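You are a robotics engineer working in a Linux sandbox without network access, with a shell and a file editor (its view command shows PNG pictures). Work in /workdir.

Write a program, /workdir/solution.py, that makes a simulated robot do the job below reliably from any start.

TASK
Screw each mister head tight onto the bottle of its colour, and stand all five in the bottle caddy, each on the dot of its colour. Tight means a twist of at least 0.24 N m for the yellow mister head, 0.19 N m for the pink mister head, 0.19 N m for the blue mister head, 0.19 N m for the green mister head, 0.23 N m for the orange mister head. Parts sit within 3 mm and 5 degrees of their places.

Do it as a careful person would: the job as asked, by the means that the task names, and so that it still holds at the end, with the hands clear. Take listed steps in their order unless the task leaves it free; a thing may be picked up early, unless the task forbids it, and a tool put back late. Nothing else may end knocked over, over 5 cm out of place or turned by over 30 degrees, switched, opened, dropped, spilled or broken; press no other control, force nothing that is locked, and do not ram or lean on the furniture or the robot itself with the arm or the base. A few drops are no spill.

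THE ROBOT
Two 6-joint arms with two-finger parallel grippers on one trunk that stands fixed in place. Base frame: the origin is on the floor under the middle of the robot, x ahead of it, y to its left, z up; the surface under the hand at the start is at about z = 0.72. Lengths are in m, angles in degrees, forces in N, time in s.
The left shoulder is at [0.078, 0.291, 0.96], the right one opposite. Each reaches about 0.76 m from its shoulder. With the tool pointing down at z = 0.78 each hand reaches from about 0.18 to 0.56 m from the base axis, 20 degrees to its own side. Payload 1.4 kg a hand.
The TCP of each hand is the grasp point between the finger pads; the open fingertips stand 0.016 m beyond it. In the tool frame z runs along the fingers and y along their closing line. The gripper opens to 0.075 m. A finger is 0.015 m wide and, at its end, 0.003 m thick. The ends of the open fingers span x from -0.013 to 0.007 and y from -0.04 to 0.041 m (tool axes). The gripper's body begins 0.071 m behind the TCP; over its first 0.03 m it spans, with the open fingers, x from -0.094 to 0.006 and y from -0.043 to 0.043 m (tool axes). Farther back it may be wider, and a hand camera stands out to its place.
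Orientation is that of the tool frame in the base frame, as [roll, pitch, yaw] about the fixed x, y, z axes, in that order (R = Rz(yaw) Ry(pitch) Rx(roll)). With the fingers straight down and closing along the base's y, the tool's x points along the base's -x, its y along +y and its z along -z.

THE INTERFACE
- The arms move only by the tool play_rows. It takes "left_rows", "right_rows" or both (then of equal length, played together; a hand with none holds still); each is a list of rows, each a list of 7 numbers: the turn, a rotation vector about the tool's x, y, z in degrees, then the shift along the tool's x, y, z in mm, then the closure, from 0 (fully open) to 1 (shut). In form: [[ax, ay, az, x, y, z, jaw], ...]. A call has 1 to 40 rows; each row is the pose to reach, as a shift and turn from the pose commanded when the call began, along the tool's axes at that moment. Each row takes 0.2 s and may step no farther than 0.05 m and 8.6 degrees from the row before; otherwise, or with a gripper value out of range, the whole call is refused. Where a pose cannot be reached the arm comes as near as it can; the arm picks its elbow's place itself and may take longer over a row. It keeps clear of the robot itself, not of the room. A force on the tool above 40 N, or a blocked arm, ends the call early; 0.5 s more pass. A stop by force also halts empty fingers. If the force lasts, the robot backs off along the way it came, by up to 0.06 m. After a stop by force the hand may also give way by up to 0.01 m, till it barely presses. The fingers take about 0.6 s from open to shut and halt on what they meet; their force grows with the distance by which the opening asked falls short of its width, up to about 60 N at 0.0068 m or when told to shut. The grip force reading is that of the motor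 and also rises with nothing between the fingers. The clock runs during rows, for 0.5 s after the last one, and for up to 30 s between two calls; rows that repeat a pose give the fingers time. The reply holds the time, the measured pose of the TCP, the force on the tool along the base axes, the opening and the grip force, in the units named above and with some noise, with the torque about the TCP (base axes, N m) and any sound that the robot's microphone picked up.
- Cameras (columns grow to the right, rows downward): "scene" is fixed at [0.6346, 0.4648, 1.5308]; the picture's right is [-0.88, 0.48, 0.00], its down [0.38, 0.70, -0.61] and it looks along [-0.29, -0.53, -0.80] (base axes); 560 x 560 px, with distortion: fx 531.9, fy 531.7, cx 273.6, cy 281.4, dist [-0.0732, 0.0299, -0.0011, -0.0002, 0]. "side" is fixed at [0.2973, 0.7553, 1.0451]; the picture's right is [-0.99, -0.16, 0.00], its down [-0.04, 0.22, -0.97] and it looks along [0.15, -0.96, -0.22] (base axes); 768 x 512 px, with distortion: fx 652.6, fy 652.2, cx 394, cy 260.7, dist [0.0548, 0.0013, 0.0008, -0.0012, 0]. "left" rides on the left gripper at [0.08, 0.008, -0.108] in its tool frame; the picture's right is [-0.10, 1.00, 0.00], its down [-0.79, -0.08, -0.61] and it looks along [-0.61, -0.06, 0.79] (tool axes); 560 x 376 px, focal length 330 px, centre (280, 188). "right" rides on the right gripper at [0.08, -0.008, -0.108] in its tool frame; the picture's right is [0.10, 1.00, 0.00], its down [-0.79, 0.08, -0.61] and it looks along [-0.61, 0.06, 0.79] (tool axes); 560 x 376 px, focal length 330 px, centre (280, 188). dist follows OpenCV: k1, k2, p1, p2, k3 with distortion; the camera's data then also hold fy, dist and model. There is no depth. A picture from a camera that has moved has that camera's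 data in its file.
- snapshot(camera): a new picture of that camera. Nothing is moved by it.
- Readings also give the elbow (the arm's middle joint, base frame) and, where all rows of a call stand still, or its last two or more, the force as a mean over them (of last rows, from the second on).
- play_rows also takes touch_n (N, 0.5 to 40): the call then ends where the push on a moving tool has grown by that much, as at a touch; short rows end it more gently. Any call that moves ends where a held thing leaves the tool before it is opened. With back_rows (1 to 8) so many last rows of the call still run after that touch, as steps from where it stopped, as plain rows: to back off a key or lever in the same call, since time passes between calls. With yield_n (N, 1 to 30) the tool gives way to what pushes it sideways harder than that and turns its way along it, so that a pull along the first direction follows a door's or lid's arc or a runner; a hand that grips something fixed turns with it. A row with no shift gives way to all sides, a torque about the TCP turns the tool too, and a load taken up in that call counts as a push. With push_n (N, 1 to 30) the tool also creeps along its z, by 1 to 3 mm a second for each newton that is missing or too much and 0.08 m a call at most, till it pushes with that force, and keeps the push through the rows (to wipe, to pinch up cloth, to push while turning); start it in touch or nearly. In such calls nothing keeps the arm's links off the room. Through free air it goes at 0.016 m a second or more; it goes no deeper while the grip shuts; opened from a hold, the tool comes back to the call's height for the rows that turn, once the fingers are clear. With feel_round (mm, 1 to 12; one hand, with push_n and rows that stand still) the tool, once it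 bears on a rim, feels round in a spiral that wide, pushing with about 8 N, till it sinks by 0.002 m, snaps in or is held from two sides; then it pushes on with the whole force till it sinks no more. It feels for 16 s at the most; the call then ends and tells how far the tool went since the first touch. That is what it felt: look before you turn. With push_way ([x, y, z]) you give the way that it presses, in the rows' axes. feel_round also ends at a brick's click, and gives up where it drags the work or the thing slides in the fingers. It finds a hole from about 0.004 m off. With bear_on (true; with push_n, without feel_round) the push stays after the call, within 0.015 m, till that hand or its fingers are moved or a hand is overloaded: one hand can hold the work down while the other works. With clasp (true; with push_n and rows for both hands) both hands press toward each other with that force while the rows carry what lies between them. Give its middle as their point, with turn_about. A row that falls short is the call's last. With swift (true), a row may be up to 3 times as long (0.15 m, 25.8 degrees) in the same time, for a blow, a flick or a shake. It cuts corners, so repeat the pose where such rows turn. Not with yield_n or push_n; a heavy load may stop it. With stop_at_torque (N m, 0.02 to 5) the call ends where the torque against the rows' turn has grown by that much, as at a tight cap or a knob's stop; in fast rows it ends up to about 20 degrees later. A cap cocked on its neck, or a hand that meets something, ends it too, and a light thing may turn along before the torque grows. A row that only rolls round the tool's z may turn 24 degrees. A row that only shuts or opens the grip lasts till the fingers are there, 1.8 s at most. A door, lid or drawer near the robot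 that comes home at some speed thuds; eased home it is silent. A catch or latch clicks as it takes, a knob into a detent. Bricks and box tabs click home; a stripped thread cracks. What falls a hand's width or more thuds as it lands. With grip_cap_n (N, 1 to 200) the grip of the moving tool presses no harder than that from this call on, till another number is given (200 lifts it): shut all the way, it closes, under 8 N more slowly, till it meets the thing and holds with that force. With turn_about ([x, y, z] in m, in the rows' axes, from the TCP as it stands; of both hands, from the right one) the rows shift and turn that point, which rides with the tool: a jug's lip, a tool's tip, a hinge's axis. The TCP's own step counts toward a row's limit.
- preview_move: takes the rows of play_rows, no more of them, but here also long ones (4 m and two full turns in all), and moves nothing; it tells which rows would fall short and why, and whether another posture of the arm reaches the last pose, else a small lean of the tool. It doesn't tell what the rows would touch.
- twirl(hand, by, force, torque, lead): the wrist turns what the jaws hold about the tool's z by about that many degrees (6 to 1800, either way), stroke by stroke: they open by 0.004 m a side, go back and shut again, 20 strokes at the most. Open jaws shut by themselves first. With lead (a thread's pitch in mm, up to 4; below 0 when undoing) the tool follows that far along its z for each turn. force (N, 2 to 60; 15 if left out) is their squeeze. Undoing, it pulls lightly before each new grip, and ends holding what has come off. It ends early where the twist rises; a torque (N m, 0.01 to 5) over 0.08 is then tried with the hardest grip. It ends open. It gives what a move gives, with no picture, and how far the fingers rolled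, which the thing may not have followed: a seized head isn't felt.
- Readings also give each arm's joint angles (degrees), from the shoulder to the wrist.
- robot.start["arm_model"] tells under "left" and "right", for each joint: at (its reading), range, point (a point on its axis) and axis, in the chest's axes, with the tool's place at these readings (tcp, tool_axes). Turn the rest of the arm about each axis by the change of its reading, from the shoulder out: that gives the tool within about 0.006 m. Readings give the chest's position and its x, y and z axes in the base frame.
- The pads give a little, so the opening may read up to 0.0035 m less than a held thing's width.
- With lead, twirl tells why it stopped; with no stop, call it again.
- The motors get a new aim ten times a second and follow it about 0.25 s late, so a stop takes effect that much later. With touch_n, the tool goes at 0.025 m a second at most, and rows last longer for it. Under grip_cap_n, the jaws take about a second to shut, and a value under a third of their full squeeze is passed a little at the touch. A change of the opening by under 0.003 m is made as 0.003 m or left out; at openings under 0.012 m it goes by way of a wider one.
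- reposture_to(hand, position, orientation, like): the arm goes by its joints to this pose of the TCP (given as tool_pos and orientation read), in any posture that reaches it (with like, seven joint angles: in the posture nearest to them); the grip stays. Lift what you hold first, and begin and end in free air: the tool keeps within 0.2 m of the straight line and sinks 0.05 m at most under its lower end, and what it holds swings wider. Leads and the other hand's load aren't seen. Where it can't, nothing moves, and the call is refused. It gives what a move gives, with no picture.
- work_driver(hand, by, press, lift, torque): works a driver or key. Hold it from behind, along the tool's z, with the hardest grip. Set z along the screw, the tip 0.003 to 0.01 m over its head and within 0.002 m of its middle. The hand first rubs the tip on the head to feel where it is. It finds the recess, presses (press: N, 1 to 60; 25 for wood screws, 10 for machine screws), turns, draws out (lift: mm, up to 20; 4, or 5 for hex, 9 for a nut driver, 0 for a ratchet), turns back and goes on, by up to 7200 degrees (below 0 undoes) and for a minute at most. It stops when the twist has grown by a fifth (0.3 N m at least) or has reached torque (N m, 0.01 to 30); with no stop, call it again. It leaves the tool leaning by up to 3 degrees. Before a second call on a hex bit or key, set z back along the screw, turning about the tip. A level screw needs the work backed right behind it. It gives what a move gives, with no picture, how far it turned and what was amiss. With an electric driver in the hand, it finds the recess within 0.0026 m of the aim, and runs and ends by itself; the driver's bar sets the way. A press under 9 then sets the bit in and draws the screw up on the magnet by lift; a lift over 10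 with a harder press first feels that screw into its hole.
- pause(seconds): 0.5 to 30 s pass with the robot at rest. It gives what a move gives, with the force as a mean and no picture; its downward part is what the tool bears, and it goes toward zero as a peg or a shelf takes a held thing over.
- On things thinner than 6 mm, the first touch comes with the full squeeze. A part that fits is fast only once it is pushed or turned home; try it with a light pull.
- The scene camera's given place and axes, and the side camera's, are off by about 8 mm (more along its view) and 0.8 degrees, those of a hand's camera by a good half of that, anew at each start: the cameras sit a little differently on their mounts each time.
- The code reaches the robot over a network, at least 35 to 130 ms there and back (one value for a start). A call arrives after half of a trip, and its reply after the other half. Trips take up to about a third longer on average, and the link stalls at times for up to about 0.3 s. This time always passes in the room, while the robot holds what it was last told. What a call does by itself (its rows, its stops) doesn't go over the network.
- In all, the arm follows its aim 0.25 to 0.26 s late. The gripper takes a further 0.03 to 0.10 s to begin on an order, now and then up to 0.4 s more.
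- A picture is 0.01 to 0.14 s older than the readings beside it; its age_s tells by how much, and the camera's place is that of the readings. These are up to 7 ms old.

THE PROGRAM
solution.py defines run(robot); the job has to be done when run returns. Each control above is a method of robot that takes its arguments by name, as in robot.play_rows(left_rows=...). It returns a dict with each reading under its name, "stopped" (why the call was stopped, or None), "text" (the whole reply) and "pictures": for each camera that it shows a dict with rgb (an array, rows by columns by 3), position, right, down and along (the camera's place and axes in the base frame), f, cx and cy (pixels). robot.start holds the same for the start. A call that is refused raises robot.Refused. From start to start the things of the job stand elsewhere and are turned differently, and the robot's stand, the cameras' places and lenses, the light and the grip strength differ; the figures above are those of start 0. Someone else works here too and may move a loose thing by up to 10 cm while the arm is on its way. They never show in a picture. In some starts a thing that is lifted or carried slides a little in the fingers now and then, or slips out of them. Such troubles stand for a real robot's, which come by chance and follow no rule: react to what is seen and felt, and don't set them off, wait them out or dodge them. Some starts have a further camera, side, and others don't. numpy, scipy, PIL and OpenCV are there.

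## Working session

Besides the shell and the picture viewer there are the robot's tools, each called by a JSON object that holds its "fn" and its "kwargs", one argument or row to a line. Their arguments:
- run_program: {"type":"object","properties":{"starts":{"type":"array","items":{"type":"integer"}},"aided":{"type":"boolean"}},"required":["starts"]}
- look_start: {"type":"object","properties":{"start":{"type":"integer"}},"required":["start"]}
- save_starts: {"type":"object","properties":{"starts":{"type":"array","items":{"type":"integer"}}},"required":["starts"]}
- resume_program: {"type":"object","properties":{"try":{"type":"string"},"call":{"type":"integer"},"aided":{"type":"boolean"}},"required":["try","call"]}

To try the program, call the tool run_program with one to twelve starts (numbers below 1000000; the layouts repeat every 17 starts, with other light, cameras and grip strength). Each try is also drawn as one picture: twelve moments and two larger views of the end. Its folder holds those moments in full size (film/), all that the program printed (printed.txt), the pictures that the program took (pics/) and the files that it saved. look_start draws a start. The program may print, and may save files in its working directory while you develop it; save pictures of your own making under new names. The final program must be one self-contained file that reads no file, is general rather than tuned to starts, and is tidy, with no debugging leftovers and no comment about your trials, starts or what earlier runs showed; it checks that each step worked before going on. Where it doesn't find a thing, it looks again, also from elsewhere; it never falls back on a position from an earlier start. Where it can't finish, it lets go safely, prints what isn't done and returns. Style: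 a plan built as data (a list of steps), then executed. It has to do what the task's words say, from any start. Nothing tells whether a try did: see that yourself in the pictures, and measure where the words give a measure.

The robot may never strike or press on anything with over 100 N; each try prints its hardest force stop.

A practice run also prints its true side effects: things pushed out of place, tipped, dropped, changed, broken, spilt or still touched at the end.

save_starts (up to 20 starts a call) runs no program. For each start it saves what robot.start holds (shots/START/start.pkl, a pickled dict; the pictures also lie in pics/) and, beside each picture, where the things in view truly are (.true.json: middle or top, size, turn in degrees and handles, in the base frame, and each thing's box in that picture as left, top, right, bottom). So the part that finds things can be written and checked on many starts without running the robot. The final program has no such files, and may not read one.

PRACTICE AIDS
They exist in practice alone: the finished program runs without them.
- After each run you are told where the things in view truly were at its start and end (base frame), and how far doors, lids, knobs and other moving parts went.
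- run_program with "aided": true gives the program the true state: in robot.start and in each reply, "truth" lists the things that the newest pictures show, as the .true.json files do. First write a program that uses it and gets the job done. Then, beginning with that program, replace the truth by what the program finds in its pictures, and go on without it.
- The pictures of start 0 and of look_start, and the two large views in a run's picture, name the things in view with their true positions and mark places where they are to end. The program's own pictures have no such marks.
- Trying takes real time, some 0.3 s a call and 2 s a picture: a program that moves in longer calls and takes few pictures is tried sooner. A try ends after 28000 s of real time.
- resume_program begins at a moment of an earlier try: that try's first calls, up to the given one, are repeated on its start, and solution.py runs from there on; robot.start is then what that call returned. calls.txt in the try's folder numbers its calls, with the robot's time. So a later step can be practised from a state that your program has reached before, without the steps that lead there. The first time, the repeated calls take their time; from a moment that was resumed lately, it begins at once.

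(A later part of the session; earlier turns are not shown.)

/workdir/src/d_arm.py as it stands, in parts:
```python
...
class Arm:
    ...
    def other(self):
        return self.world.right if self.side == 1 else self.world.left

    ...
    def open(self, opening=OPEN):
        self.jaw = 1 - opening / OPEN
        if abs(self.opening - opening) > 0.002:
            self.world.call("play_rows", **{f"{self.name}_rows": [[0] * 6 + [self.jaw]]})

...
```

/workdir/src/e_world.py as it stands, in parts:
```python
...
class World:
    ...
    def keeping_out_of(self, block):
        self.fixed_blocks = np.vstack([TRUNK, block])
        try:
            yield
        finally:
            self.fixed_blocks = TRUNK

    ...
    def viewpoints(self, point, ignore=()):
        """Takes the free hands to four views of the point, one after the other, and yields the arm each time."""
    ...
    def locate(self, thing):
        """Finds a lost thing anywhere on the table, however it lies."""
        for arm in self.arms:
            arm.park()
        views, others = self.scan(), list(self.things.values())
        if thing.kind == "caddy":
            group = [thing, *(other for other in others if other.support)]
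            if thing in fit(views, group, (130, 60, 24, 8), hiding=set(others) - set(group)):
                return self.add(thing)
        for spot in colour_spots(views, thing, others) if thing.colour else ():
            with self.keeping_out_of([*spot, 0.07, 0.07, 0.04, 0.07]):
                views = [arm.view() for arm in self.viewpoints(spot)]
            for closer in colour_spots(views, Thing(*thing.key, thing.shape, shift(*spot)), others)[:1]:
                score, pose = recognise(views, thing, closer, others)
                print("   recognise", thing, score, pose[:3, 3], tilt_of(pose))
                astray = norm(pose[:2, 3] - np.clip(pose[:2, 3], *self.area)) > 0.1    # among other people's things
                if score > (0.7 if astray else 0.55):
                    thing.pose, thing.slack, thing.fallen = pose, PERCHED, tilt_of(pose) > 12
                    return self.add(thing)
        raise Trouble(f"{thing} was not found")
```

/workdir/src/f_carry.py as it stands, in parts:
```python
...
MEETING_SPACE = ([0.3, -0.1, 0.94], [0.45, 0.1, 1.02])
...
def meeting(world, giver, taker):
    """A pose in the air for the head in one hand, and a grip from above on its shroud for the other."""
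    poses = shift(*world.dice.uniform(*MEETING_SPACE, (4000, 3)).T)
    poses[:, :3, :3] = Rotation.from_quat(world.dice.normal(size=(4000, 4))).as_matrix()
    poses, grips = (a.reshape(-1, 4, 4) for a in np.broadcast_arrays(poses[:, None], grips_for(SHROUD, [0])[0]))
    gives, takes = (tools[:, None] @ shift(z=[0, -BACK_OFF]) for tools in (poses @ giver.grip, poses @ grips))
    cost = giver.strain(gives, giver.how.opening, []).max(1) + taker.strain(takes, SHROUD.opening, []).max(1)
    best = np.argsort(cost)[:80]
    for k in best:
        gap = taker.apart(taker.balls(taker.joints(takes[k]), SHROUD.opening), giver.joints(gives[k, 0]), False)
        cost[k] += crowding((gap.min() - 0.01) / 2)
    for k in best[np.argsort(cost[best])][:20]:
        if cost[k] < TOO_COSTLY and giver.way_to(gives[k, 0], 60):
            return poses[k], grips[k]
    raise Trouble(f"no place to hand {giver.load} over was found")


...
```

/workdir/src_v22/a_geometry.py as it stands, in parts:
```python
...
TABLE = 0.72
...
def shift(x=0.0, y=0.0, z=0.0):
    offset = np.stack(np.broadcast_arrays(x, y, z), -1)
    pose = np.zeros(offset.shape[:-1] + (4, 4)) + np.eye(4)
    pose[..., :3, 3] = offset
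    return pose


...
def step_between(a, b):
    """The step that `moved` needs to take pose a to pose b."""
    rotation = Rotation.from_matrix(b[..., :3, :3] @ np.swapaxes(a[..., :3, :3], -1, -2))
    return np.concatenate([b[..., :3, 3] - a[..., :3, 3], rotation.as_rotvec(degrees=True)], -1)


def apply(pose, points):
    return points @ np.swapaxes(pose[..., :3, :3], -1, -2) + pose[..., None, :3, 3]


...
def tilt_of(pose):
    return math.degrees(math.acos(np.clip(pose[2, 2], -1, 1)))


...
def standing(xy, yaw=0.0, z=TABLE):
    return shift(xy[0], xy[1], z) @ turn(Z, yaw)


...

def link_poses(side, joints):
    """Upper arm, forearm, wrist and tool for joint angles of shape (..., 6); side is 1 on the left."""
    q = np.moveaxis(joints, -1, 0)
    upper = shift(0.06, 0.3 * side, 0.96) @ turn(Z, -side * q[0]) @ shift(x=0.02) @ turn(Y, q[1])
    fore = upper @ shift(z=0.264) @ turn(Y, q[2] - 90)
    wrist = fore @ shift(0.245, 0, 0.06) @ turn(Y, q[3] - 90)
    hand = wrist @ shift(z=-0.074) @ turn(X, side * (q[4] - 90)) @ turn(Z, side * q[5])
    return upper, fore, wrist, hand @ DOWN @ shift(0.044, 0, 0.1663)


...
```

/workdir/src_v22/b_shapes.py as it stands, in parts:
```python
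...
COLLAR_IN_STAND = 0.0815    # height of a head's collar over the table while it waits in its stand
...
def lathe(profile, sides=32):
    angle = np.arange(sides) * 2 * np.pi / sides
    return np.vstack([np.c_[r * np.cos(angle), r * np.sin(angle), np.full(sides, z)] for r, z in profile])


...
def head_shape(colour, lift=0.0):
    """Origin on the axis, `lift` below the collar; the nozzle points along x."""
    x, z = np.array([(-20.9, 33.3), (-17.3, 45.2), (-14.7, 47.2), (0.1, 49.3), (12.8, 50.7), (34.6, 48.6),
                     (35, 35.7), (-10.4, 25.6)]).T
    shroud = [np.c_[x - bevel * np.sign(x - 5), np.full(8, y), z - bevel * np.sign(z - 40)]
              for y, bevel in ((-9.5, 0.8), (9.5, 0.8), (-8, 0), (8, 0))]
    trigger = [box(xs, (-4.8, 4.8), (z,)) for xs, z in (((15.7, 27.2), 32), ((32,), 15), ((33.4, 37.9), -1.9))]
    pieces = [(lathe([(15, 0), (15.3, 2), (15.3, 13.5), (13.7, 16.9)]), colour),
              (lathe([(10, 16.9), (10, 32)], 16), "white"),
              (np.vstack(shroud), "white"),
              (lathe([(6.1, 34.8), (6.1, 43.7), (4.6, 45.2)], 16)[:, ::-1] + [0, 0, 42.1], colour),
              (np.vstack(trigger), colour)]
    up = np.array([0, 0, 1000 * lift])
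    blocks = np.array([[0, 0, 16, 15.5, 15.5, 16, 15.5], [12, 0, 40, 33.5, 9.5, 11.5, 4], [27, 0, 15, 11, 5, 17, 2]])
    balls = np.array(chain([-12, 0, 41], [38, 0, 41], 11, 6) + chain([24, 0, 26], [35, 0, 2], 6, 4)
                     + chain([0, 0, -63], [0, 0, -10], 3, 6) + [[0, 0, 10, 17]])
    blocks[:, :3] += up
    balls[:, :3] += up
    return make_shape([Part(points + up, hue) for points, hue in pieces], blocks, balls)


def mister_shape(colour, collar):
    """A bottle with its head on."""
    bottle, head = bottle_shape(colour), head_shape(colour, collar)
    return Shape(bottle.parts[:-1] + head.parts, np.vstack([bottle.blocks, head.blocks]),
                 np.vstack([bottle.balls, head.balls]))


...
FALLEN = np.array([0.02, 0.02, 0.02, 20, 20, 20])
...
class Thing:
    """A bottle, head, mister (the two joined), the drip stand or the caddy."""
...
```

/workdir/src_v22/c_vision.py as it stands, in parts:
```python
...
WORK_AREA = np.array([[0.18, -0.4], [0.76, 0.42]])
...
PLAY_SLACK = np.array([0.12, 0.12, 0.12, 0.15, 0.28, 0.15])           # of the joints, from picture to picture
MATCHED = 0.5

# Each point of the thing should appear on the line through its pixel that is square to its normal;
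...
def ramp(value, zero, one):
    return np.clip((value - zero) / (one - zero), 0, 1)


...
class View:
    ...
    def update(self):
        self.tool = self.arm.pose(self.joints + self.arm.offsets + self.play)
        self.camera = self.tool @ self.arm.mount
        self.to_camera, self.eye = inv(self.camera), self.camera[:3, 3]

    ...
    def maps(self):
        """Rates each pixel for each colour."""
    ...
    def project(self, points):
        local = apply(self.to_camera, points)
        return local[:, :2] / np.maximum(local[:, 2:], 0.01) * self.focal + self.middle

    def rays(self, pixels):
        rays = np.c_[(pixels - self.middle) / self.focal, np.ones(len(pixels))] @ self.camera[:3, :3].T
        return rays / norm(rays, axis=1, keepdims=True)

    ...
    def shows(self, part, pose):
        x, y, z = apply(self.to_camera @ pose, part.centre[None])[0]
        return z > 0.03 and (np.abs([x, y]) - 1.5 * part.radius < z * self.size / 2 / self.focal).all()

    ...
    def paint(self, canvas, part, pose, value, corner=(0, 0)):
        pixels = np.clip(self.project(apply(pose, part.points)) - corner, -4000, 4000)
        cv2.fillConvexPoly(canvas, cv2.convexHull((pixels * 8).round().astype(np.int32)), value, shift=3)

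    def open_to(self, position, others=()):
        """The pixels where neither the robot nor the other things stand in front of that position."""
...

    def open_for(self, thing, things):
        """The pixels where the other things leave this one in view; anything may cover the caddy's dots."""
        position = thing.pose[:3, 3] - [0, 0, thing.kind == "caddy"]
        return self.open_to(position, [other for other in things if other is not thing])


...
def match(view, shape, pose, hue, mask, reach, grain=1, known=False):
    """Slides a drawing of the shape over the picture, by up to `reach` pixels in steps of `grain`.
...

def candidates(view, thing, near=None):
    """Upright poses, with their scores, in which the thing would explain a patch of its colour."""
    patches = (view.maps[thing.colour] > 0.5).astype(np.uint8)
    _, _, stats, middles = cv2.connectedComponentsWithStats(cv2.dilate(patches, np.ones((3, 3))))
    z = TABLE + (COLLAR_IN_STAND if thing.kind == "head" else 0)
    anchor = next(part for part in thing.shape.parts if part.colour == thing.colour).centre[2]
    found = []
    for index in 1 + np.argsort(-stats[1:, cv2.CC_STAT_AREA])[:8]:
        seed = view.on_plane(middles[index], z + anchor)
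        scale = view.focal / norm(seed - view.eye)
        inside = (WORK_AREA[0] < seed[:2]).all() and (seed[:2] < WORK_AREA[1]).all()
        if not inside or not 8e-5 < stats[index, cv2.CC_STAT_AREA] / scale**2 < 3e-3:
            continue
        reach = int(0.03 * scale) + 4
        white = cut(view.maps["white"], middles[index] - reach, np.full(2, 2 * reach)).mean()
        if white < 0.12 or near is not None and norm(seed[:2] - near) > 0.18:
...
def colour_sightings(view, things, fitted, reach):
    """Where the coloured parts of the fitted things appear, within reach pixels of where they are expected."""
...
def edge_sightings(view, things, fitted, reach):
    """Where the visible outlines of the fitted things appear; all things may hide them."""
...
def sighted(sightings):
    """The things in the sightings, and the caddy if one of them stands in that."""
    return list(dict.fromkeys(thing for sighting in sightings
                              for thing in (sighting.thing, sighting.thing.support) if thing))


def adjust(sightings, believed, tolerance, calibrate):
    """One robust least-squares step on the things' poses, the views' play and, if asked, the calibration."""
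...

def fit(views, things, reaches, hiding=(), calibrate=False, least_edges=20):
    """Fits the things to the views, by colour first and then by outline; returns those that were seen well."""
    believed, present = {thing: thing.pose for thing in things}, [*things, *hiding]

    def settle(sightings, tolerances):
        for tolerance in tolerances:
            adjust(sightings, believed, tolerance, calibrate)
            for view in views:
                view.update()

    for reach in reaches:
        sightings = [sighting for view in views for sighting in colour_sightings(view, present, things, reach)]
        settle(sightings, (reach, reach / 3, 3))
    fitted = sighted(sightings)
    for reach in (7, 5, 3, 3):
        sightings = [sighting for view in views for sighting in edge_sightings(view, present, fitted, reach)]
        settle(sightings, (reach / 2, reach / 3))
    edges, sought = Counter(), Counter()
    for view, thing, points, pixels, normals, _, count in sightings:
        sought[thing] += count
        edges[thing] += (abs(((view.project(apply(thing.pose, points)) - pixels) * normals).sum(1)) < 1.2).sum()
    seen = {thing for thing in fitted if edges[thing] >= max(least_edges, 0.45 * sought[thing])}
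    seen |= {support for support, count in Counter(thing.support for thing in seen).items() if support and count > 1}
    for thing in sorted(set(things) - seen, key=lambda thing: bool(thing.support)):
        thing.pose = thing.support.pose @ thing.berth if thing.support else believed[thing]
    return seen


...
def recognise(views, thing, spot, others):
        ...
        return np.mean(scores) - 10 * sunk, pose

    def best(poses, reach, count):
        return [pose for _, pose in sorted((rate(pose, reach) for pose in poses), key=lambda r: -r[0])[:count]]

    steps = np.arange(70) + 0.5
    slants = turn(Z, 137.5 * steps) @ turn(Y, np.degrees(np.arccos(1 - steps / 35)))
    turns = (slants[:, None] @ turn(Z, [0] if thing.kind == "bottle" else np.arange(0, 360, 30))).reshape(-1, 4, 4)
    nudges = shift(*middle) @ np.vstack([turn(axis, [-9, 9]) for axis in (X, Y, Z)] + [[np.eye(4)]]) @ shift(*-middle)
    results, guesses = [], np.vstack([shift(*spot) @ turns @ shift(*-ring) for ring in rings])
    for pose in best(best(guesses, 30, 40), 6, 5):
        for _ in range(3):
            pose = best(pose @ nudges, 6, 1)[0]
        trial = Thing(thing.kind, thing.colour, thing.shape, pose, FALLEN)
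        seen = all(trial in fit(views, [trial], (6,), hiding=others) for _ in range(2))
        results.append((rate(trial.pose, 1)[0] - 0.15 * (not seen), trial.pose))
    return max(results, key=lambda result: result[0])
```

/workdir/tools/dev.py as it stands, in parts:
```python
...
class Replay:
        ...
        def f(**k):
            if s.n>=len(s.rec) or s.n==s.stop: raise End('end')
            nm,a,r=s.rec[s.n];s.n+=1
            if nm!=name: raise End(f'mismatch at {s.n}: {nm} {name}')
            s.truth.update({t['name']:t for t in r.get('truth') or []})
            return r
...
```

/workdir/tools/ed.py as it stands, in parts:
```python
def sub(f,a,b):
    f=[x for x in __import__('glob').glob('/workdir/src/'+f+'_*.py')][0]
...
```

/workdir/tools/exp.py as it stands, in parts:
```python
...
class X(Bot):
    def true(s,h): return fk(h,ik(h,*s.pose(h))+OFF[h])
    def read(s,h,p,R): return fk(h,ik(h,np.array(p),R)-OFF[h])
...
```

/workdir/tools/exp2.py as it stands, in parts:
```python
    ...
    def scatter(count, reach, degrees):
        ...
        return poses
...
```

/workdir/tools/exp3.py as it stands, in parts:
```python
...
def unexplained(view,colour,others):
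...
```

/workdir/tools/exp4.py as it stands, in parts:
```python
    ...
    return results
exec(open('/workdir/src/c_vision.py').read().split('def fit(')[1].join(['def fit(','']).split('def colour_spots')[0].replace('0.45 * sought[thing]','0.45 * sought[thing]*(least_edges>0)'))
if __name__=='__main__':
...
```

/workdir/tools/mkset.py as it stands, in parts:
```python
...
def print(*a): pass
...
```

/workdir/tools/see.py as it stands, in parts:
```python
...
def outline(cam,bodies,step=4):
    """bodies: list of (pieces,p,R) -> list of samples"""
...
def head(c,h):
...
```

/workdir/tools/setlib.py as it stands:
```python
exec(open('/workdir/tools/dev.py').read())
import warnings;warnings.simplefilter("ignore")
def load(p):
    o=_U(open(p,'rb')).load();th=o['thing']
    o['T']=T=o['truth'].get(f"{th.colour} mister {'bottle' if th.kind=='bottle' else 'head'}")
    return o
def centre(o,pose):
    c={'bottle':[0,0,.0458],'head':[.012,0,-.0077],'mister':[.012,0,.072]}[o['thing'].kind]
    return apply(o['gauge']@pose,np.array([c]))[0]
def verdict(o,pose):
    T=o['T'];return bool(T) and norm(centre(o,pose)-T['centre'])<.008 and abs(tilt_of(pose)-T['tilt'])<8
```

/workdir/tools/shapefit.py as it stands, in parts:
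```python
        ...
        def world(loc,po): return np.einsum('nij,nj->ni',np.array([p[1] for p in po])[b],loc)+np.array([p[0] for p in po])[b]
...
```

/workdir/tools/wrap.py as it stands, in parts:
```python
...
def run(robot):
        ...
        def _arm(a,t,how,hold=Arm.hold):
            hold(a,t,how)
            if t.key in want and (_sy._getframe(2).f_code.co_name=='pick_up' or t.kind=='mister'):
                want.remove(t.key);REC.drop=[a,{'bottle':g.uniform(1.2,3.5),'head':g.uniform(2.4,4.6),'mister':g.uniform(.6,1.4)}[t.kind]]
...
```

```bash
cd /workdir; cat tools/ed.py; python - <<'EOF'
exec(open('/workdir/tools/ed.py').read())
s=open('src/c_vision.py').read()
a=s.index('def fit(')
new='''def refine(views, things, reaches, hiding=(), calibrate=False):
    """Fits the things to the views, by colour first and then by outline.

    Returns how many points of each thing's outline were found in their places, and how many were sought.
    """
    believed, present = {thing: thing.pose for thing in things}, [*things, *hiding]

    def settle(sightings, tolerances):
        for tolerance in tolerances:
            adjust(sightings, believed, tolerance, calibrate)
            for view in views:
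                view.update()

    for reach in reaches:
        sightings = [sighting for view in views for sighting in colour_sightings(view, present, things, reach)]
        settle(sightings, (reach, reach / 3, 3))
    fitted = sighted(sightings)
    for reach in (7, 5, 3, 3):
        sightings = [sighting for view in views for sighting in edge_sightings(view, present, fitted, reach)]
        settle(sightings, (reach / 2, reach / 3))
    found, sought = Counter(), Counter()
    for view, thing, points, pixels, normals, _, count in sightings:
        sought[thing] += count
        found[thing] += (abs(((view.project(apply(thing.pose, points)) - pixels) * normals).sum(1)) < 1.2).sum()
    return found, sought


def fit(views, things, reaches, hiding=(), calibrate=False, least_edges=20):
    """Moves the things that are seen well to where the views show them, and returns those."""
    believed = {thing: thing.pose for thing in things}
    found, sought = refine(views, things, reaches, hiding, calibrate)
    seen = {thing for thing in found if found[thing] >= max(least_edges, OUTLINED * sought[thing])}
    seen |= {support for support, count in Counter(thing.support for thing in seen).items() if support and count > 1}
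    for thing in sorted(set(things) - seen, key=lambda thing: bool(thing.support)):
        thing.pose = thing.support.pose @ thing.berth if thing.support else believed[thing]
    return seen


def colour_spots(views, colour, near, others):
    """Up to three places where the views agree on a patch of the colour that none of the other things explains."""
    axes = [np.arange(low, high, 0.008) for low, high in (WORK_AREA - [[0.04, 0], [0.04, 0]]).T]
    points = np.stack(np.meshgrid(*axes, TABLE + np.arange(0.015, 0.11, 0.015)), -1).reshape(-1, 3)
    votes = -2 * norm(points[:, :2] - near[:2], axis=1)
    for view in views:
        patches = cv2.GaussianBlur(view.maps[colour] * view.unexplained(colour, others), (0, 0), 11)
        vote = (ramp(patches, 0, 0.2) - 0.3) * view.open_to(view.eye + [0, 0, 1])
        pixels = view.project(points).round().astype(int)
        inside = ((pixels >= 0) & (pixels < view.size)).all(1)
        votes[inside] += vote[pixels[inside, 1], pixels[inside, 0]]
    spots = []
    while len(spots) < 3 and votes.max() > 0:
        spots.append(points[votes.argmax()])
        votes[norm(points[:, :2] - spots[-1][:2], axis=1) < 0.06] = 0
    return spots


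def likely_poses(views, masks, thing, spot):
    """Distinct poses near the spot that put the thing's coloured parts onto their colour, the best first."""
    dice, parts = np.random.default_rng(0), [part for part in thing.shape.parts if part.colour == thing.colour]
    probes = np.vstack([0.2 * part.centre + 0.8 * part.points[np.linspace(0, len(part.points) - 1, 6, dtype=int)]
                        for part in parts])
    ratings = [cv2.GaussianBlur(view.maps[thing.colour] * mask + 0.3 * (1 - mask), (0, 0), 3)
               for view, mask in zip(views, masks)]

    def agreement(poses):
        points, total = apply(poses, probes - probes.mean(0)).reshape(-1, 3), 0
        for view, rating in zip(views, ratings):
            x, y = np.clip(view.project(points), 0, view.size - 1).astype(int).T
            total += rating[y, x]
        return np.sqrt(total.reshape(*poses.shape[:-2], len(parts), -1).mean(-1)).mean(-1)

    poses = shift(*spot) @ scatter(dice, 700, 0, 400)
    for count, reach, degrees in [(120, 0.018, 0), *((30, 0.006 * s, 15 * s) for s in np.geomspace(1, 0.3, 6))]:
        tries = poses[:, None] @ np.vstack([[np.eye(4)], scatter(dice, count, reach, degrees)])
        poses = tries[np.arange(len(poses)), agreement(tries).argmax(1)]
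    poses = poses[np.argsort(-agreement(poses))] @ shift(*-probes.mean(0))
    axes = poses[:, :3, [Z] if thing.kind == "bottle" else [X, Z]]
    alike = np.einsum("aik,bik->abk", axes, axes).min(-1) > 0.92
    return poses[~np.triu(alike, 1).any(0)]


def recognise(views, thing, spot, others):
    """The pose, however it lies, that best explains the views of this spot, and the share of its outline found."""
    masks = [view.open_to(spot, others) * view.unexplained(thing.colour, others) for view in views]
    middle = np.mean([part.centre for part in thing.shape.parts if part.colour == thing.colour], 0)

    def rate(pose, reach):
        """Moves the pose to where the views' best matches cross."""
        point, scores, normal, pull = apply(pose, middle[None])[0], [], 0.01 * np.eye(3), np.zeros(3)
        for view, mask in zip(views, masks):
            score, _, pixel = match(view, thing.shape, pose, thing.colour, mask, reach, 1 + reach // 8)
            scores.append(0.35 if score is None else score)
            ray = view.rays(pixel[None])[0]
            across = (score or 0) ** 2 * (np.eye(3) - np.outer(ray, ray))
            normal, pull = normal + across, pull + across @ (view.eye - point)
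        pose = shift(*np.linalg.solve(normal, pull)) @ pose
        sunk = max(0, TABLE - 0.008 - min(apply(pose, part.points)[:, 2].min() for part in thing.shape.parts))
        return np.mean(scores) - 10 * sunk, pose

    def best(poses, reach, count):
        return [pose for _, pose in sorted((rate(pose, reach) for pose in poses), key=lambda r: -r[0])[:count]]

    upright = standing(spot, np.arange(0, 360, 15), upright_height(thing)) @ shift(*-middle[:2])
    results = []
    for pose in best([*best(upright, 40, 4), *likely_poses(views, masks, thing, spot)[:100]], 9, 25):
        trial = Thing(thing.kind, thing.colour, thing.shape, pose, FALLEN)
        for _ in range(3):
            found, sought = refine(views, [trial], (6,), hiding=others)
        results.append((found[trial] / (sought[trial] + 20), trial.pose))
        if results[-1][0] > 1.3 * OUTLINED:
            break
    return max(results, key=lambda result: result[0])


'''
open('src/c_vision.py','w').write(s[:a]+new)
sub('c','''MATCHED = 0.5
''','''MATCHED = 0.5      # the least score of a thing's colours,
OUTLINED = 0.45    # and the least share of its outline, for it to count as seen
''')
sub('c','''    def open_for(self, thing, things):''','''    def unexplained(self, colour, things):
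        """The pixels where none of the things shows that colour."""
        mask = np.ones(self.size[::-1], np.float32)
        for thing in things:
            for part in thing.shape.parts:
                if part.colour == colour and self.shows(part, thing.pose):
                    self.paint(mask, part, thing.pose, 0)
        return cv2.erode(mask, np.ones((9, 9)))

    def open_for(self, thing, things):''')
sub('c','''def candidates(view, thing, near=None):''','''def upright_height(thing):
    return TABLE + (COLLAR_IN_STAND if thing.kind == "head" else 0)


def candidates(view, thing, near=None):''')
sub('c','''    z = TABLE + (COLLAR_IN_STAND if thing.kind == "head" else 0)
    anchor = next(part for part in thing.shape.parts if part.colour == thing.colour).centre[2]
    found = []
''','''    anchor = next(part for part in thing.shape.parts if part.colour == thing.colour).centre[2]
    z, found = upright_height(thing), []
''')
sub('a','''def link_poses(''','''def scatter(dice, count, reach, degrees):
    """Random poses, with about that much shift and turn along each axis."""
    poses = shift(*dice.normal(0, reach, (3, count)))
    poses[:, :3, :3] = Rotation.from_rotvec(dice.normal(0, degrees, (count, 3)), degrees=True).as_matrix()
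    return poses


def link_poses(''')
sub('b','''              (np.vstack(trigger), colour)]''','''              (np.vstack(trigger), colour),
              (lathe([(2.3, -66), (2.3, 0)], 8), None)]''')
sub('b','bottle.parts[:-1] + head.parts,','bottle.parts[:-1] + head.parts[:-1],')
sub('b','"""A bottle with its head on."""','"""A bottle with its head on, which hides the neck of the one and the tube of the other."""')
sub('e','''        for spot in colour_spots(views, thing, others) if thing.colour else ():
            with self.keeping_out_of([*spot, 0.07, 0.07, 0.04, 0.07]):
                views = [arm.view() for arm in self.viewpoints(spot)]
            for closer in colour_spots(views, Thing(*thing.key, thing.shape, shift(*spot)), others)[:1]:
                score, pose = recognise(views, thing, closer, others)
                print("   recognise", thing, score, pose[:3, 3], tilt_of(pose))
                astray = norm(pose[:2, 3] - np.clip(pose[:2, 3], *self.area)) > 0.1    # among other people's things
                if score > (0.7 if astray else 0.55):
''','''        last_seen = np.array([*thing.xy, TABLE + 0.04])
        for spot in [*colour_spots(views, thing.colour, last_seen, others), last_seen] if thing.colour else ():
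            with self.keeping_out_of([*spot, 0.07, 0.07, 0.04, 0.07]):
                views = [arm.view() for arm in self.viewpoints(spot)]
            for closer in colour_spots(views, thing.colour, spot, others)[:1]:
                share, pose = recognise(views, thing, closer, others)
                print("   recognise", thing, share, pose[:3, 3], tilt_of(pose))
                if share > OUTLINED:
''')
sub('f','''    poses = shift(*world.dice.uniform(*MEETING_SPACE, (4000, 3)).T)
    poses[:, :3, :3] = Rotation.from_quat(world.dice.normal(size=(4000, 4))).as_matrix()
''','''    poses = shift(*world.dice.uniform(*MEETING_SPACE, (4000, 3)).T) @ scatter(world.dice, 4000, 0, 400)
''')
EOF
cat > tools/exp5.py <<'EOF'
exec(open('/workdir/tools/setlib.py').read())
from multiprocessing import Pool
def one(p):
    o=load(p);T=o['T'];th=o['thing']
    if th.kind=='head': th.shape=head_shape(th.colour)
    t=time.time();s,q=recognise(o['views'],th,o['spot'],o['others'])
    d=T and norm(o['spot'][:2]-T['centre'][:2])
    return p[17:-4],d,s,verdict(o,q),time.time()-t
F=[f for n in sys.argv[1:] for f in sorted(glob.glob(f'/workdir/out/set/{n}*'))]
R=Pool(2).map(one,F,1)
print('right',*sorted(f'{r[2]:.2f}' for r in R if r[3]))
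print('no truth',*[f'{r[0]}:{r[2]:.2f}' for r in R if r[1] is None])
print('missed',*[f'{r[0]}:{r[2]:.2f}' for r in R if r[1] and r[1]<.08 and (not r[3] or r[2]<.45)])
print('false',*[f'{r[0]}:{r[2]:.2f}' for r in R if r[1] and r[1]>.08 and r[2]>.3]);print('time',np.mean([r[4] for r in R]),max(r[4] for r in R))
EOF
time timeout 570 python tools/exp5.py 40[1236789] 404_499 404_553 404_824 405_567 5 6
```

```text
def sub(f,a,b):
    f=[x for x in __import__('glob').glob('/workdir/src/'+f+'_*.py')][0]
    s=open(f).read();assert s.count(a)==1,(f,a,s.count(a));open(f,'w').write(s.replace(a,b))
right 0.51 0.53 0.54 0.56 0.57 0.58 0.58 0.58 0.59 0.60 0.60 0.61 0.61 0.63 0.63 0.63 0.64 0.64 0.64 0.64 0.65 0.65 0.65 0.65 0.65 0.66 0.66 0.66 0.67 0.67 0.67 0.67 0.67 0.68 0.69 0.69 0.69 0.70 0.71 0.71 0.71 0.71 0.72 0.72 0.72 0.72 0.73 0.73 0.73 0.73 0.73 0.73 0.74 0.74 0.75 0.76 0.76 0.77 0.77 0.78 0.80 0.81 0.81 0.85 0.86 0.87
no truth 503_433_grh:0.54 503_445_grh:0.56 503_454_grh:0.00 503_496_grh:0.54 503_507_grh:0.53 503_518_grh:0.00 503_561_grh:0.54 507_399_grh:0.66 512_187_pib:0.80
missed 404_824_grh:0.00 601_592_grh:0.23 601_815_orh:0.34 604_268_pih:0.35 606_506_blh:0.24
false 602_924_orh:0.34 602_936_orh:0.35 602_990_orh:0.34 602_997_orh:0.35 603_440_blh:0.36 603_900_orh:0.33 603_959_orh:0.31 603_972_orh:0.32 604_194_yeh:0.33 606_790_orh:0.31 606_803_orh:0.39 606_815_orh:0.31 606_859_orh:0.31 606_871_orh:0.36 606_884_orh:0.32
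time 5.375835375707657 20.35360312461853
real	5m34.259s
user	9m42.818s
sys	0m20.883s
```

```bash
cd /workdir; cat > /tmp/t2.py <<'EOF'
exec(open('/workdir/tools/setlib.py').read())
for n in '601_592 601_815 604_268 606_506'.split():
    o=load(glob.glob(f'/workdir/out/set/{n}*')[0]);th=o['thing'];th.shape=head_shape(th.colour);V=o['views'];T=o['T']
    masks=[v.open_to(o['spot'],o['others'])*v.unexplained(th.colour,o['others']) for v in V]
    P=likely_poses(V,masks,th,o['spot']);true=o['old'][1]
    d=step_between(P,true[None]);k=np.argsort(norm(d[:,3:],axis=1))[:2]
    print(n,verdict(o,true),len(P),k,d[k].round(3),'spot',o['spot'],true[:3,3])
    print([match(v,th.shape,true,th.colour,m,3)[0] for v,m in zip(V,masks)],[match(v,th.shape,true,th.colour,v.open_to(o['spot'],o['others']),3)[0] for v,m in zip(V,masks)])
    tr=Thing('head',th.colour,th.shape,true,FALLEN);f,s=refine(V,[tr],(6,),hiding=o['others']);print(f[tr],s[tr])
    tr=Thing('head',th.colour,th.shape,P[k[0]],FALLEN)
    for _ in range(4): f,s=refine(V,[tr],(12,6,),hiding=o['others']);print(f[tr],s[tr],end=' | ')
    print()
EOF
timeout 200 python /tmp/t2.py
```

```text
601_592 False 96 [60 40] [[  0.017  -0.002   0.025 -22.498   4.348   7.6  ]
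 [ -0.002   0.015   0.017   9.294 -29.66  -12.094]] spot [ 0.372 -0.16   0.765] [ 0.3594 -0.1554  0.7735]
[0.5655057430267334, 0.5323292016983032, 0.4959103465080261, 0.463756263256073] [0.5655057430267334, 0.4790705144405365, 0.4959103465080261, 0.463756263256073]
64 326
0 0 | 0 0 | 0 0 | 0 0 | 
601_815 True 75 [34 38] [[  0.012  -0.037   0.042  -4.239  18.604   5.866]
 [  0.015  -0.014   0.017 -26.598   9.387 -17.863]] spot [ 0.436 -0.112  0.81 ] [ 0.4394 -0.1145  0.8146]
[0.8364707827568054, 0.9066550731658936, 0.8853001594543457, 0.8516407608985901] [0.8364707827568054, 0.9123022556304932, 0.8853001594543457, 0.8516407608985901]
262 372
28 327 | 0 0 | 0 0 | 0 0 | 
604_268 True 73 [38 20] [[  0.038  -0.028  -0.014  12.901  25.984 -35.842]
 [  0.033  -0.02    0.007  20.943 -11.915 -45.473]] spot [0.308 0.048 0.765] [0.2916 0.0493 0.7599]
[0.8995269536972046, 0.8509529232978821, 0.8734959959983826, 0.6279033422470093] [0.8995269536972046, 0.8509529232978821, 0.8638224601745605, 0.6279033422470093]
226 267
0 0 | 0 0 | 0 0 | 0 0 | 
606_506 True 59 [2 3] [[ -0.005   0.016   0.013   9.488 -17.241   5.999]
 [  0.002   0.018   0.021  20.364 -51.099 -18.843]] spot [ 0.444 -0.064  0.765] [ 0.4745 -0.0797  0.737 ]
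[0.8770932555198669, 0.6985687613487244, 0.3295581638813019, 0.5652875900268555] [0.8261229991912842, 0.6985687613487244, 0.3295581638813019, 0.5652875900268555]
228 294
229 294 | 229 294 | 232 296 | 228 294 | 
```

```bash
cd /workdir; python - <<'EOF'
exec(open('/workdir/tools/ed.py').read())
s=open('src/c_vision.py').read()
a=s.index('def likely_poses(');b=s.index('    poses = shift(*spot) @ scatter(dice, 700')
new='''def likely_poses(views, masks, thing, spot):
    """Distinct poses near the spot that put points of each part onto that part's colour, the best first."""
    dice, parts = np.random.default_rng(0), [part for part in thing.shape.parts if part.colour]
    probes = np.vstack([0.2 * part.centre + 0.8 * part.points[np.linspace(0, len(part.points) - 1, 6, dtype=int)]
                        for part in parts])
    white = np.repeat([int(part.colour == "white") for part in parts], 6)
    middle = probes[white == 0].mean(0)
    ratings = [cv2.GaussianBlur(np.dstack([view.maps[colour] * mask + 0.3 * (1 - mask)
                                           for colour in (thing.colour, "white")]), (0, 0), 3)
               for view, mask in zip(views, masks)]

    def agreement(poses):
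        points, total = apply(poses, probes - middle).reshape(-1, 3), 0
        for view, rating in zip(views, ratings):
            x, y = np.clip(view.project(points), 0, view.size - 1).astype(int).T.reshape(2, -1, len(probes))
            total += rating[y, x, white]
        return np.sqrt(total.reshape(*poses.shape[:-2], len(parts), -1).mean(-1)).mean(-1)

'''
s=s[:a]+new+s[b:]
s=s.replace("@ shift(*-probes.mean(0))","@ shift(*-middle)")
open('src/c_vision.py','w').write(s)
EOF
timeout 200 python /tmp/t2.py | grep spot -B1 | cut -c1-100;  time timeout 570 python tools/exp5.py 40[12378] 406_185 404_499 404_553 405_567 503_4[349] 601 602_[1-8] 603_[2-5] 603_947 604_[2-8] 605_1 605_445 605_5 606_[1-5] 607 608
```

```text
601_592 False 95 [76 46] [[  0.02   -0.      0.067  -7.549  16.72   34.597]
 [ -0.002   0.035   0.037   2.316 -41.422 -14.921]] spot [ 0.372 -0.16   0.765] [ 0.3594 -0.1554  0.
--
601_815 True 71 [15 32] [[ 0.002  0.002  0.003  2.429 -2.786  0.142]
 [ 0.    -0.036  0.047  4.658 19.251 22.457]] spot [ 0.436 -0.112  0.81 ] [ 0.4394 -0.1145  0.8146]
--
604_268 True 83 [53 72] [[  0.035  -0.036  -0.033   6.464   5.126 -26.783]
 [  0.006  -0.01    0.001  23.423  11.467  40.622]] spot [0.308 0.048 0.765] [0.2916 0.0493 0.7599]
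--
606_506 True 81 [ 2 28] [[  0.      0.007   0.      8.026  -4.181  -3.987]
 [  0.013  -0.022  -0.035  -5.773  18.589 -32.21 ]] spot [ 0.444 -0.064  0.765] [ 0.4745 -0.0797  0.
right 0.35 0.54 0.58 0.58 0.60 0.61 0.62 0.63 0.63 0.64 0.64 0.65 0.65 0.65 0.66 0.66 0.67 0.67 0.67 0.67 0.68 0.68 0.69 0.69 0.69 0.69 0.71 0.72 0.72 0.72 0.72 0.72 0.72 0.72 0.72 0.72 0.73 0.73 0.73 0.73 0.74 0.74 0.74 0.74 0.76 0.76 0.77 0.77 0.78 0.78 0.80 0.81 0.82 0.84 0.85 0.87
no truth 503_433_grh:0.23 503_445_grh:0.33 503_496_grh:0.24
missed 601_176_pih:0.31 601_592_grh:0.19 601_604_grh:0.24 601_646_grh:0.22 601_657_grh:0.35 602_853_orh:0.31 603_416_blh:0.32 603_429_blh:0.31 603_494_blh:0.28 607_109_yeh:0.29 607_162_yeh:0.32 607_99_yeh:0.30 608_861_orh:0.35
false 603_440_blh:0.38
time 11.857281012412829 35.29103374481201
real	7m48.528s
user	12m11.346s
sys	0m47.431s
```

```bash
cd /workdir; python - <<'EOF'
s=open('src/c_vision.py').read()
a=s.index('def likely_poses(');b=s.index('    poses = shift(*spot) @ scatter(dice, 700')
new='''def likely_poses(views, masks, thing, spot):
    """Distinct poses near the spot that put the thing's coloured parts onto their colour, the best first."""
    dice, parts = np.random.default_rng(0), [part for part in thing.shape.parts if part.colour == thing.colour]
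    probes = np.vstack([0.2 * part.centre + 0.8 * part.points[np.linspace(0, len(part.points) - 1, 6, dtype=int)]
                        for part in parts])
    middle = probes.mean(0)
    ratings = [cv2.GaussianBlur(view.maps[thing.colour] * mask + 0.3 * (1 - mask), (0, 0), 3)
               for view, mask in zip(views, masks)]

    def agreement(poses):
        points, total = apply(poses, probes - middle).reshape(-1, 3), 0
        for view, rating in zip(views, ratings):
            x, y = np.clip(view.project(points), 0, view.size - 1).astype(int).T
            total += rating[y, x]
        return np.sqrt(total.reshape(*poses.shape[:-2], len(parts), -1).mean(-1)).mean(-1)

'''
open('src/c_vision.py','w').write(s[:a]+new+s[b:])
EOF
sed -i 's/if t.key in want and (_sy._getframe(2)/if t.key in want and (_sy._getframe(2)/' tools/wrap.py
timeout 200 python tools/fake3.py 3 | cut -c1-150; timeout 400 python tools/stuck.py 021_start503:445:green 022_start605:520:green 2>&1 | cut -c1-300; python tools/drops.py 022 all | cut -c1-260
```

```text
3 calls 328 rows 2604 pics 110 cpu 28 
     bL0/0:0.0 hR20/-25:0.2 mR*0/0:0.0 mL0/0:0.0 
     bL20/0:0.1 hR0/0:0.1 mR*0/0:0.0 mL10/0:0.1 
     bL0/0:0.0 hR30/-25:0.2 mR*-0/0:0.0 mR*0/0:0.1 
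     bL0/0:0.0 hR0/0:0.1 mR*0/0:0.0 mR*0/0:0.1 
     bL0/0:0.0 [hover m1 c28] hR10/0:0.1 mR*0/0:0.0 mR*0/0:0.0
Traceback (most recent call last):
  File "/workdir/tools/stuck.py", line 7, in <module>
    run,call,colour=a.split(':');w=state(run,int(call));f=Fake(0);f.r=w.reply;f.w=w;w.robot=f;LOG=[];t0=time.time()
                                   ~~~~~^^^^^^^^^^^^^^^
  File "<string>", line 56, in state
IndexError: list index out of range
===== 601 1419 calls 1419 real 2434 cpu 513
  ye 56:DROP4 58:head_slipped_out_of_right_ r0.83/76 T.475,-.099,.75,43,76 100:no_way_to_carry_head_was_f 946:no_way_to_carry_head_was_f 960:no_way_to_carry_head_was_f 974:no_way_to_carry_head_was_f 988:no_way_to_carry_head_was_f 1003:no_way_to_carry_head_was_
  pi 129:DROP4 131:head_slipped_out_of_right_ r0.69/172 T.337,-.048,.778,-36,172 l[-45/44 c1.3] 224:no_way_to_carry_head_was_f l[-45/44 c0.9] 243:no_way_to_carry_head_was_f l[-45/44 c0.9] 256:no_way_to_carry_head_was_f l[-45/44 c0.9] 270:no_way_to_carry_head_w
  bl 298:DROP4 300:head_slipped_out_of_right_ r0.73/122 T.453,-.049,.8,162,122 l[-45/35 c3.3] 378:no_way_to_carry_head_was_f l[-45/31 c0.7] l[04/55 c1.7] OK
  gr 549:DROP4 551:head_slipped_out_of_right_ r0.36/101 r0.38/85 T.371,-.148,.79,-140,172 604:head_was_not_found r0.39/116 r0.70/172 T.371,-.148,.79,-140,172 r[-45/52 c0.8] 682:right_arm_finds_no_free_wa r*[-45/51 c0.0] 711:right_arm_finds_no_free_wa r*[-45/51
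  or 774:head_is_not_where_it_was r0.87/7 T.446,-.125,.806,127,7 837:DROP6 839:head_slipped_out_of_right_ r0.70/130 T.473,.008,.778,-51,131 896:no_way_to_carry_head_was_f 910:no_way_to_carry_head_was_f 924:no_way_to_carry_head_was_f 1415:no_way_to_carry_head_w
===== 602 1002 calls 1002 real 1869 cpu 363
  ye 58:DROP3 60:head_slipped_out_of_right_ r0.89/5 T.451,-.182,.794,-68,4 OK
  pi 222:DROP4 224:head_slipped_out_of_right_ r0.80/124 T.357,-.06,.76,11,124 l[-45/37 c0.8] 286:no_way_to_carry_head_was_f l[-45/11 c0.6] l[04/55 c1.8] OK
  bl 445:DROP1 447:head_slipped_out_of_right_ r0.84/98 T.471,-.145,.75,55,99 l[-45/44 c1.3] 510:no_way_to_carry_head_was_f l[-45/26 c0.5] l[04/45 c1.6] OK
  gr 639:DROP2 641:head_slipped_out_of_right_ r0.86/4 T.37,-.194,.794,-68,4 OK
  or 804:DROP7 806:head_slipped_out_of_right_ r0.58/139 T.357,-.161,.79,-105,172 853:no_way_to_carry_head_was_f 870:head_is_not_where_it_was r0.50/116 r0.67/75 r0.67/120 T.357,-.161,.79,-105,172 936:head_was_not_found r0.49/130 r0.67/115 r0.68/79 T.357,-.161,.
===== 603 978 calls 978 real 1837 cpu 414
  ye 55:DROP11 57:head_slipped_out_of_right_ r0.12/77 r0.37/40 r0.01/93 T.372,.233,.026,-173,81 125:head_was_not_found r0.03/85 r0.14/72 r0.03/46 T.372,.233,.026,-173,81 193:head_was_not_found
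  pi 224:DROP0 226:head_slipped_out_of_right_ r0.86/0 T.277,-.104,.795,137,0 306:bottle_is_not_where_it_was T.253,-.403,.901,135,1 323:bottle_was_not_found T.253,-.403,.901,135,1 340:bottle_was_not_found 343:STOP  the force on the tool
  bl 369:DROP4 371:head_slipped_out_of_right_ r0.42/99 r0.54/118 r0.42/81 T.423,-.109,.79,-93,172 440:head_was_not_found r0.44/109 r0.52/119 r0.12/107 T.423,-.109,.79,-93,172 504:head_was_not_found
  gr 531:DROP8 533:head_slipped_out_of_right_ r0.71/99 T.3,-.158,.738,156,99 r[-45/30 c0.8] 619:no_way_to_carry_head_was_f r[-45/11 c0.7] 650:no_way_to_carry_head_was_f r[-45/13 c0.6] 679:no_way_to_carry_head_was_f r[-45/13 c0.5] l[04/55 c5.2] OK
  or 840:DROP2 842:head_slipped_out_of_right_ r0.63/81 r0.64/115 r0.60/114 T.342,-.313,.746,68,81 908:head_was_not_found r0.54/87 r0.65/74 r0.53/71 T.342,-.313,.746,68,81 972:head_was_not_found
===== 604 1124 calls 1124 real 2247 cpu 397
  ye 54:DROP11 56:head_slipped_out_of_right_ r0.25/50 r0.30/134 r0.09/89 T.205,-.111,.064,131,99 126:head_was_not_found r0.24/168 r0.10/15 r0.24/142 T.206,-.111,.064,132,99 194:head_was_not_found
  pi 220:DROP4 222:head_slipped_out_of_right_ r0.81/82 T.301,.057,.745,152,81 r[04/48 c4.8] r[04/55 c1.9] 329:head_does_not_sit_on_its_b r*[04/51 c0.7] OK
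  bl 440:DROP6 442:head_slipped_out_of_right_ r0.55/145 r0.29/142 r0.14/107 T.406,-.02,.777,-36,145 508:head_was_not_found r0.40/151 r0.61/144 T.406,-.02,.777,-36,145 l[-45/35 c3.2] r[04/55 c3.3] 638:no_way_to_carry_mister_was OK
  gr 669:DROP5 671:head_slipped_out_of_right_ r0.60/172 T.219,-.197,.778,-72,172 r[-45/56 c0.9] 737:no_way_to_carry_head_was_f l[04/44 c0.7] 744:no_way_to_carry_head_was_f l*[04/44 c0.2] 744:no_way_to_carry_head_was_f l*[04/44 c0.2] 744:no_way_to_carry_head_wa
  or 772:DROP0 774:head_slipped_out_of_right_ r0.88/7 T.371,-.138,.806,59,7 OK
  No 930:mister_is_not_seen_on_its_
===== 605 733 calls 733 real 1070 cpu 199
  ye 55:DROP0 57:head_slipped_out_of_right_ r0.85/0 T.536,-.196,.794,-120,0 OK
  pi 226:DROP8 228:head_slipped_out_of_right_ T.189,-.341,.058,-85,172 263:head_was_not_found T.189,-.341,.058,-85,172 295:head_was_not_found
  bl 323:DROP2 325:head_slipped_out_of_right_ r0.33/86 r0.12/113 r0.61/102 T.741,-.243,.738,90,99 386:head_was_not_found r0.38/98 r0.61/102 r0.38/94 T.741,-.243,.738,90,99 445:head_was_not_found
  gr 473:DROP6 475:head_slipped_out_of_right_ r0.61/172 T.359,.043,.782,50,172 520:no_way_to_carry_head_was_f 727:no_way_to_carry_head_was_f
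  or 549:DROP1 551:head_slipped_out_of_right_ r0.74/141 T.451,-.059,.772,-164,142 r[-45/23 c0.9] r[04/65 c1.2] OK
===== 606 890 calls 890 real 1812 cpu 358
  ye 54:DROP8 56:head_slipped_out_of_right_ r0.76/106 T.336,-.064,.776,117,106 l[-45/35 c1.5] 121:no_way_to_carry_head_was_f l[-45/31 c0.7] l[04/55 c1.5] OK
  pi 271:DROP0 273:head_slipped_out_of_right_ r0.37/171 r0.77/173 T.26,-.078,.778,-131,172 r[-45/44 c1.3] l[04/55 c5.9] OK
  bl 460:DROP1 462:head_slipped_out_of_right_ r0.62/79 T.493,-.073,.743,-106,78 506:no_way_to_carry_head_was_f 887:no_way_to_carry_head_was_f
  gr 530:DROP10 532:head_slipped_out_of_right_ r0.30/128 r0.64/114 T.374,.003,.769,-120,114 r[-45/30 c0.8] l[04/55 c1.3] 618:bottle_has_been_moved l*[04/55 c0.7] OK
  or 741:DROP10 743:head_slipped_out_of_right_ r0.66/74 r0.70/81 r0.52/79 T.55,-.091,.018,94,99 815:head_was_not_found r0.65/74 r0.65/106 r0.53/79 T.55,-.091,.018,94,99 884:head_was_not_found
===== 607 1098 calls 1098 real 1956 cpu 379
  ye 55:DROP3 57:head_slipped_out_of_right_ r0.54/89 r0.44/108 r0.03/73 T.389,-.084,.778,-158,172 119:head_was_not_found r0.53/105 r0.06/87 r0.19/134 T.389,-.084,.778,-158,172 185:head_was_not_found
  pi 210:DROP7 212:head_slipped_out_of_right_ r0.88/99 T.231,-.066,.738,-72,99 257:no_way_to_carry_head_was_f l[-45/13 c0.7] l[04/65 c1.2] OK
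  bl 285:DROP2 287:head_slipped_out_of_right_ r0.16/103 r0.79/98 T.449,-.223,.749,-150,97 r[04/15 c2.3] l[04/55 c3.5] OK
  gr 492:DROP3 494:head_slipped_out_of_right_ r0.74/105 T.378,.019,.758,177,105 l[-45/44 c5.5] 576:no_way_to_carry_head_was_f l[-45/11 c0.7] l[04/55 c1.5] OK
  or 733:DROP3 735:head_slipped_out_of_right_ r0.81/106 T.399,-.117,.779,-69,106 l[-45/35 c0.9] 821:no_way_to_carry_head_was_f l[04/25 c0.7] r[04/45 c3.6] OK
===== 608 999 calls 999 real 1816 cpu 286
  ye 57:DROP7 59:head_slipped_out_of_right_ r0.27/165 r0.71/172 T.486,.059,.778,89,172 l[-45/44 c1.0] r[04/55 c5.8] OK
  pi 285:DROP8 287:head_slipped_out_of_right_ r0.81/22 T.27,-.012,.806,140,22 346:bottle_has_been_moved OK
  bl 437:DROP6 439:head_slipped_out_of_right_ r0.88/99 T.257,-.102,.738,108,99 r[-45/13 c0.6] r[04/55 c1.4] OK
  gr 604:DROP4 606:head_slipped_out_of_right_ r0.71/172 T.434,-.165,.79,42,172 l[-45/35 c3.5] r[04/55 c2.1] OK
  or 802:DROP3 804:head_slipped_out_of_right_ r0.46/111 r0.73/172 T.472,-.217,.79,-53,172 r[-45/63 c1.9] 886:no_way_to_carry_head_was_f l[04/44 c0.5] r[04/55 c1.0] OK
```

```bash
cd /workdir; awk '$1>=224 && $1<=345' runs/022_start603/out.txt | grep -v watch | cut -c1-170 | head -30; awk '$1>=672 && $1<=760' runs/022_start601/out.txt | grep -v watch | cut -c1-170 | head -30
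```

```text
224    INJECT drop of the pink head row 0
226 seat head: the pink head slipped out of the right hand
263 ## 7 find_parts pink t 514.8
272    recognise the pink head 0.8644 [ 0.268 -0.094  0.803] 0.1988
272    TRUE ([0.277, -0.104, 0.795], 137.0, 0)
277 ## 9 seat_head pink t 593.6
277    grasp r pi-h d[1.3 1.7 -0.6] tilt 0.4 e[-0.1 1.1 -0.5] T0
282    carry right  h 0.041 pitch 0 twist 0 cost 0.04 w 0.0183 goal [ 0.265 -0.088] heading 140
288    line_up rl pi-b UNSEEN | pi-h* d[-0.1 0.9 1. ] tilt 0.4 e[1.9 -0.3 0.6] T1
292    line_up rl pi-b UNSEEN | pi-h* d[-1.2 0.4 -0.8] tilt 0.4 e[1. -0.8 -0.7] T1
296    line_up rl pi-b UNSEEN | pi-h* d[0.5 -0.2 0.5] tilt 0.1 e[1.8 -0.9 0.5] T1
299    line_up rl pi-b UNSEEN | pi-h* d[-0.2 -0. -0.4] tilt 0.1 e[1.8 -0.8 0.1] T1
302    line_up rl pi-b UNSEEN | pi-h* d[0.2 -0.1 0.5] tilt 0.1 e[2. -0.8 -0.3] T1
305    line_up rl pi-b UNSEEN | pi-h* d[-0.3 0.1 -0.2] tilt 0.1 e[1.9 -0.7 -0.5] T1
306 seat head: the pink bottle is not where it was
323 ## 7 find_parts pink t 661.2
323    TRUE ([0.253, -0.403, 0.901], 135.0, 1)
323 find parts: the pink bottle was not found
340 ## 7 find_parts pink t 693.4
340    TRUE ([0.253, -0.403, 0.901], 135.0, 1)
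340 find parts: the pink bottle was not found
340 ## 7 find_parts pink t 721.1
340 find parts: the pink bottle given up
343    stopped: stopped in row 14 (right hand): the force on the tool changed by as much as was asked; the commanded pose now 
674    set_down r gr-b d[0.3 -0.3 0. ] tilt 0.0 e[0.6 -0.1 -0.2] T0
677 ## 21 seat_head green t 1323.2
677    grasp r gr-h d[-0.5 0.7 0. ] tilt 172.4 e[-0. -0.5 0.1] T172
682    carry right  h -0.045 pitch 52 twist 0 cost 0.82 w 0.0032 goal [0.432 0.267] heading 17
682 seat head: the right arm finds no free way
686 ## 20 bring_bottle green t 1339.6
686    grasp l gr-b UNSEEN | gr-h* UNSEEN
689    search l gr-b d[2.6 2. -0. ] tilt 0.0 e[3.1 1.9 -0.2] T0 | gr-h* UNSEEN
692    grasp l gr-b d[-2.5 -0.1 -0. ] tilt 0.0 e[0.6 1.9 -0.2] T0 | gr-h* UNSEEN
696    carry left  h 0.080 pitch 20 twist 0 cost 0.12 w 0.0306 goal [ 0.379 -0.05 ] heading -60
698    set_down l gr-b* d[1.3 -1.3 -1.2] tilt 0.2 e[0.3 -0.1 -1.1] T0 | gr-h* UNSEEN
707    set_down l gr-b UNSEEN | gr-h* UNSEEN
710    search l gr-b d[-1.1 -0.5 0. ] tilt 0.0 e[-1.8 -1.4 -0.2] T0 | gr-h* UNSEEN
710 ## 21 seat_head green t 1388.5
710    carry right held h -0.045 pitch 51 twist 0 cost 0.04 w 0.0032 goal [0.432 0.267] heading 17
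711 seat head: the right arm finds no free way
714 ## 20 bring_bottle green t 1399.1
714    grasp l gr-b UNSEEN | gr-h* UNSEEN
717    search l gr-b d[0.1 0.2 0. ] tilt 0.0 e[-1.7 -1.2 -0.2] T0 | gr-h* UNSEEN
720    grasp l gr-b UNSEEN | gr-h* UNSEEN
724    carry left  h 0.080 pitch 20 twist 0 cost 0.12 w 0.0304 goal [ 0.379 -0.05 ] heading -60
726    set_down l gr-b* d[0.5 0.8 -1.3] tilt 0.7 e[0.6 1.2 -1.3] T1 | gr-h* UNSEEN
733    set_down l gr-b UNSEEN | gr-h* UNSEEN
736    search l gr-b d[2. 1.2 -0. ] tilt 0.0 e[2.5 1.7 -0.2] T0 | gr-h* UNSEEN
736 ## 21 seat_head green t 1436.5
736    carry right held h -0.045 pitch 51 twist 0 cost 0.04 w 0.0032 goal [0.432 0.267] heading 17
737 seat head: the right arm finds no free way
739    stopped: stopped in row 14 (right hand): the force on the tool changed by as much as was asked; the commanded pose now 
745 ## 26 bring_bottle orange t 1459.6
745    grasp l or-b d[0.6 0.8 0. ] tilt 0.0 e[0.3 0.7 -0.2] T0
```

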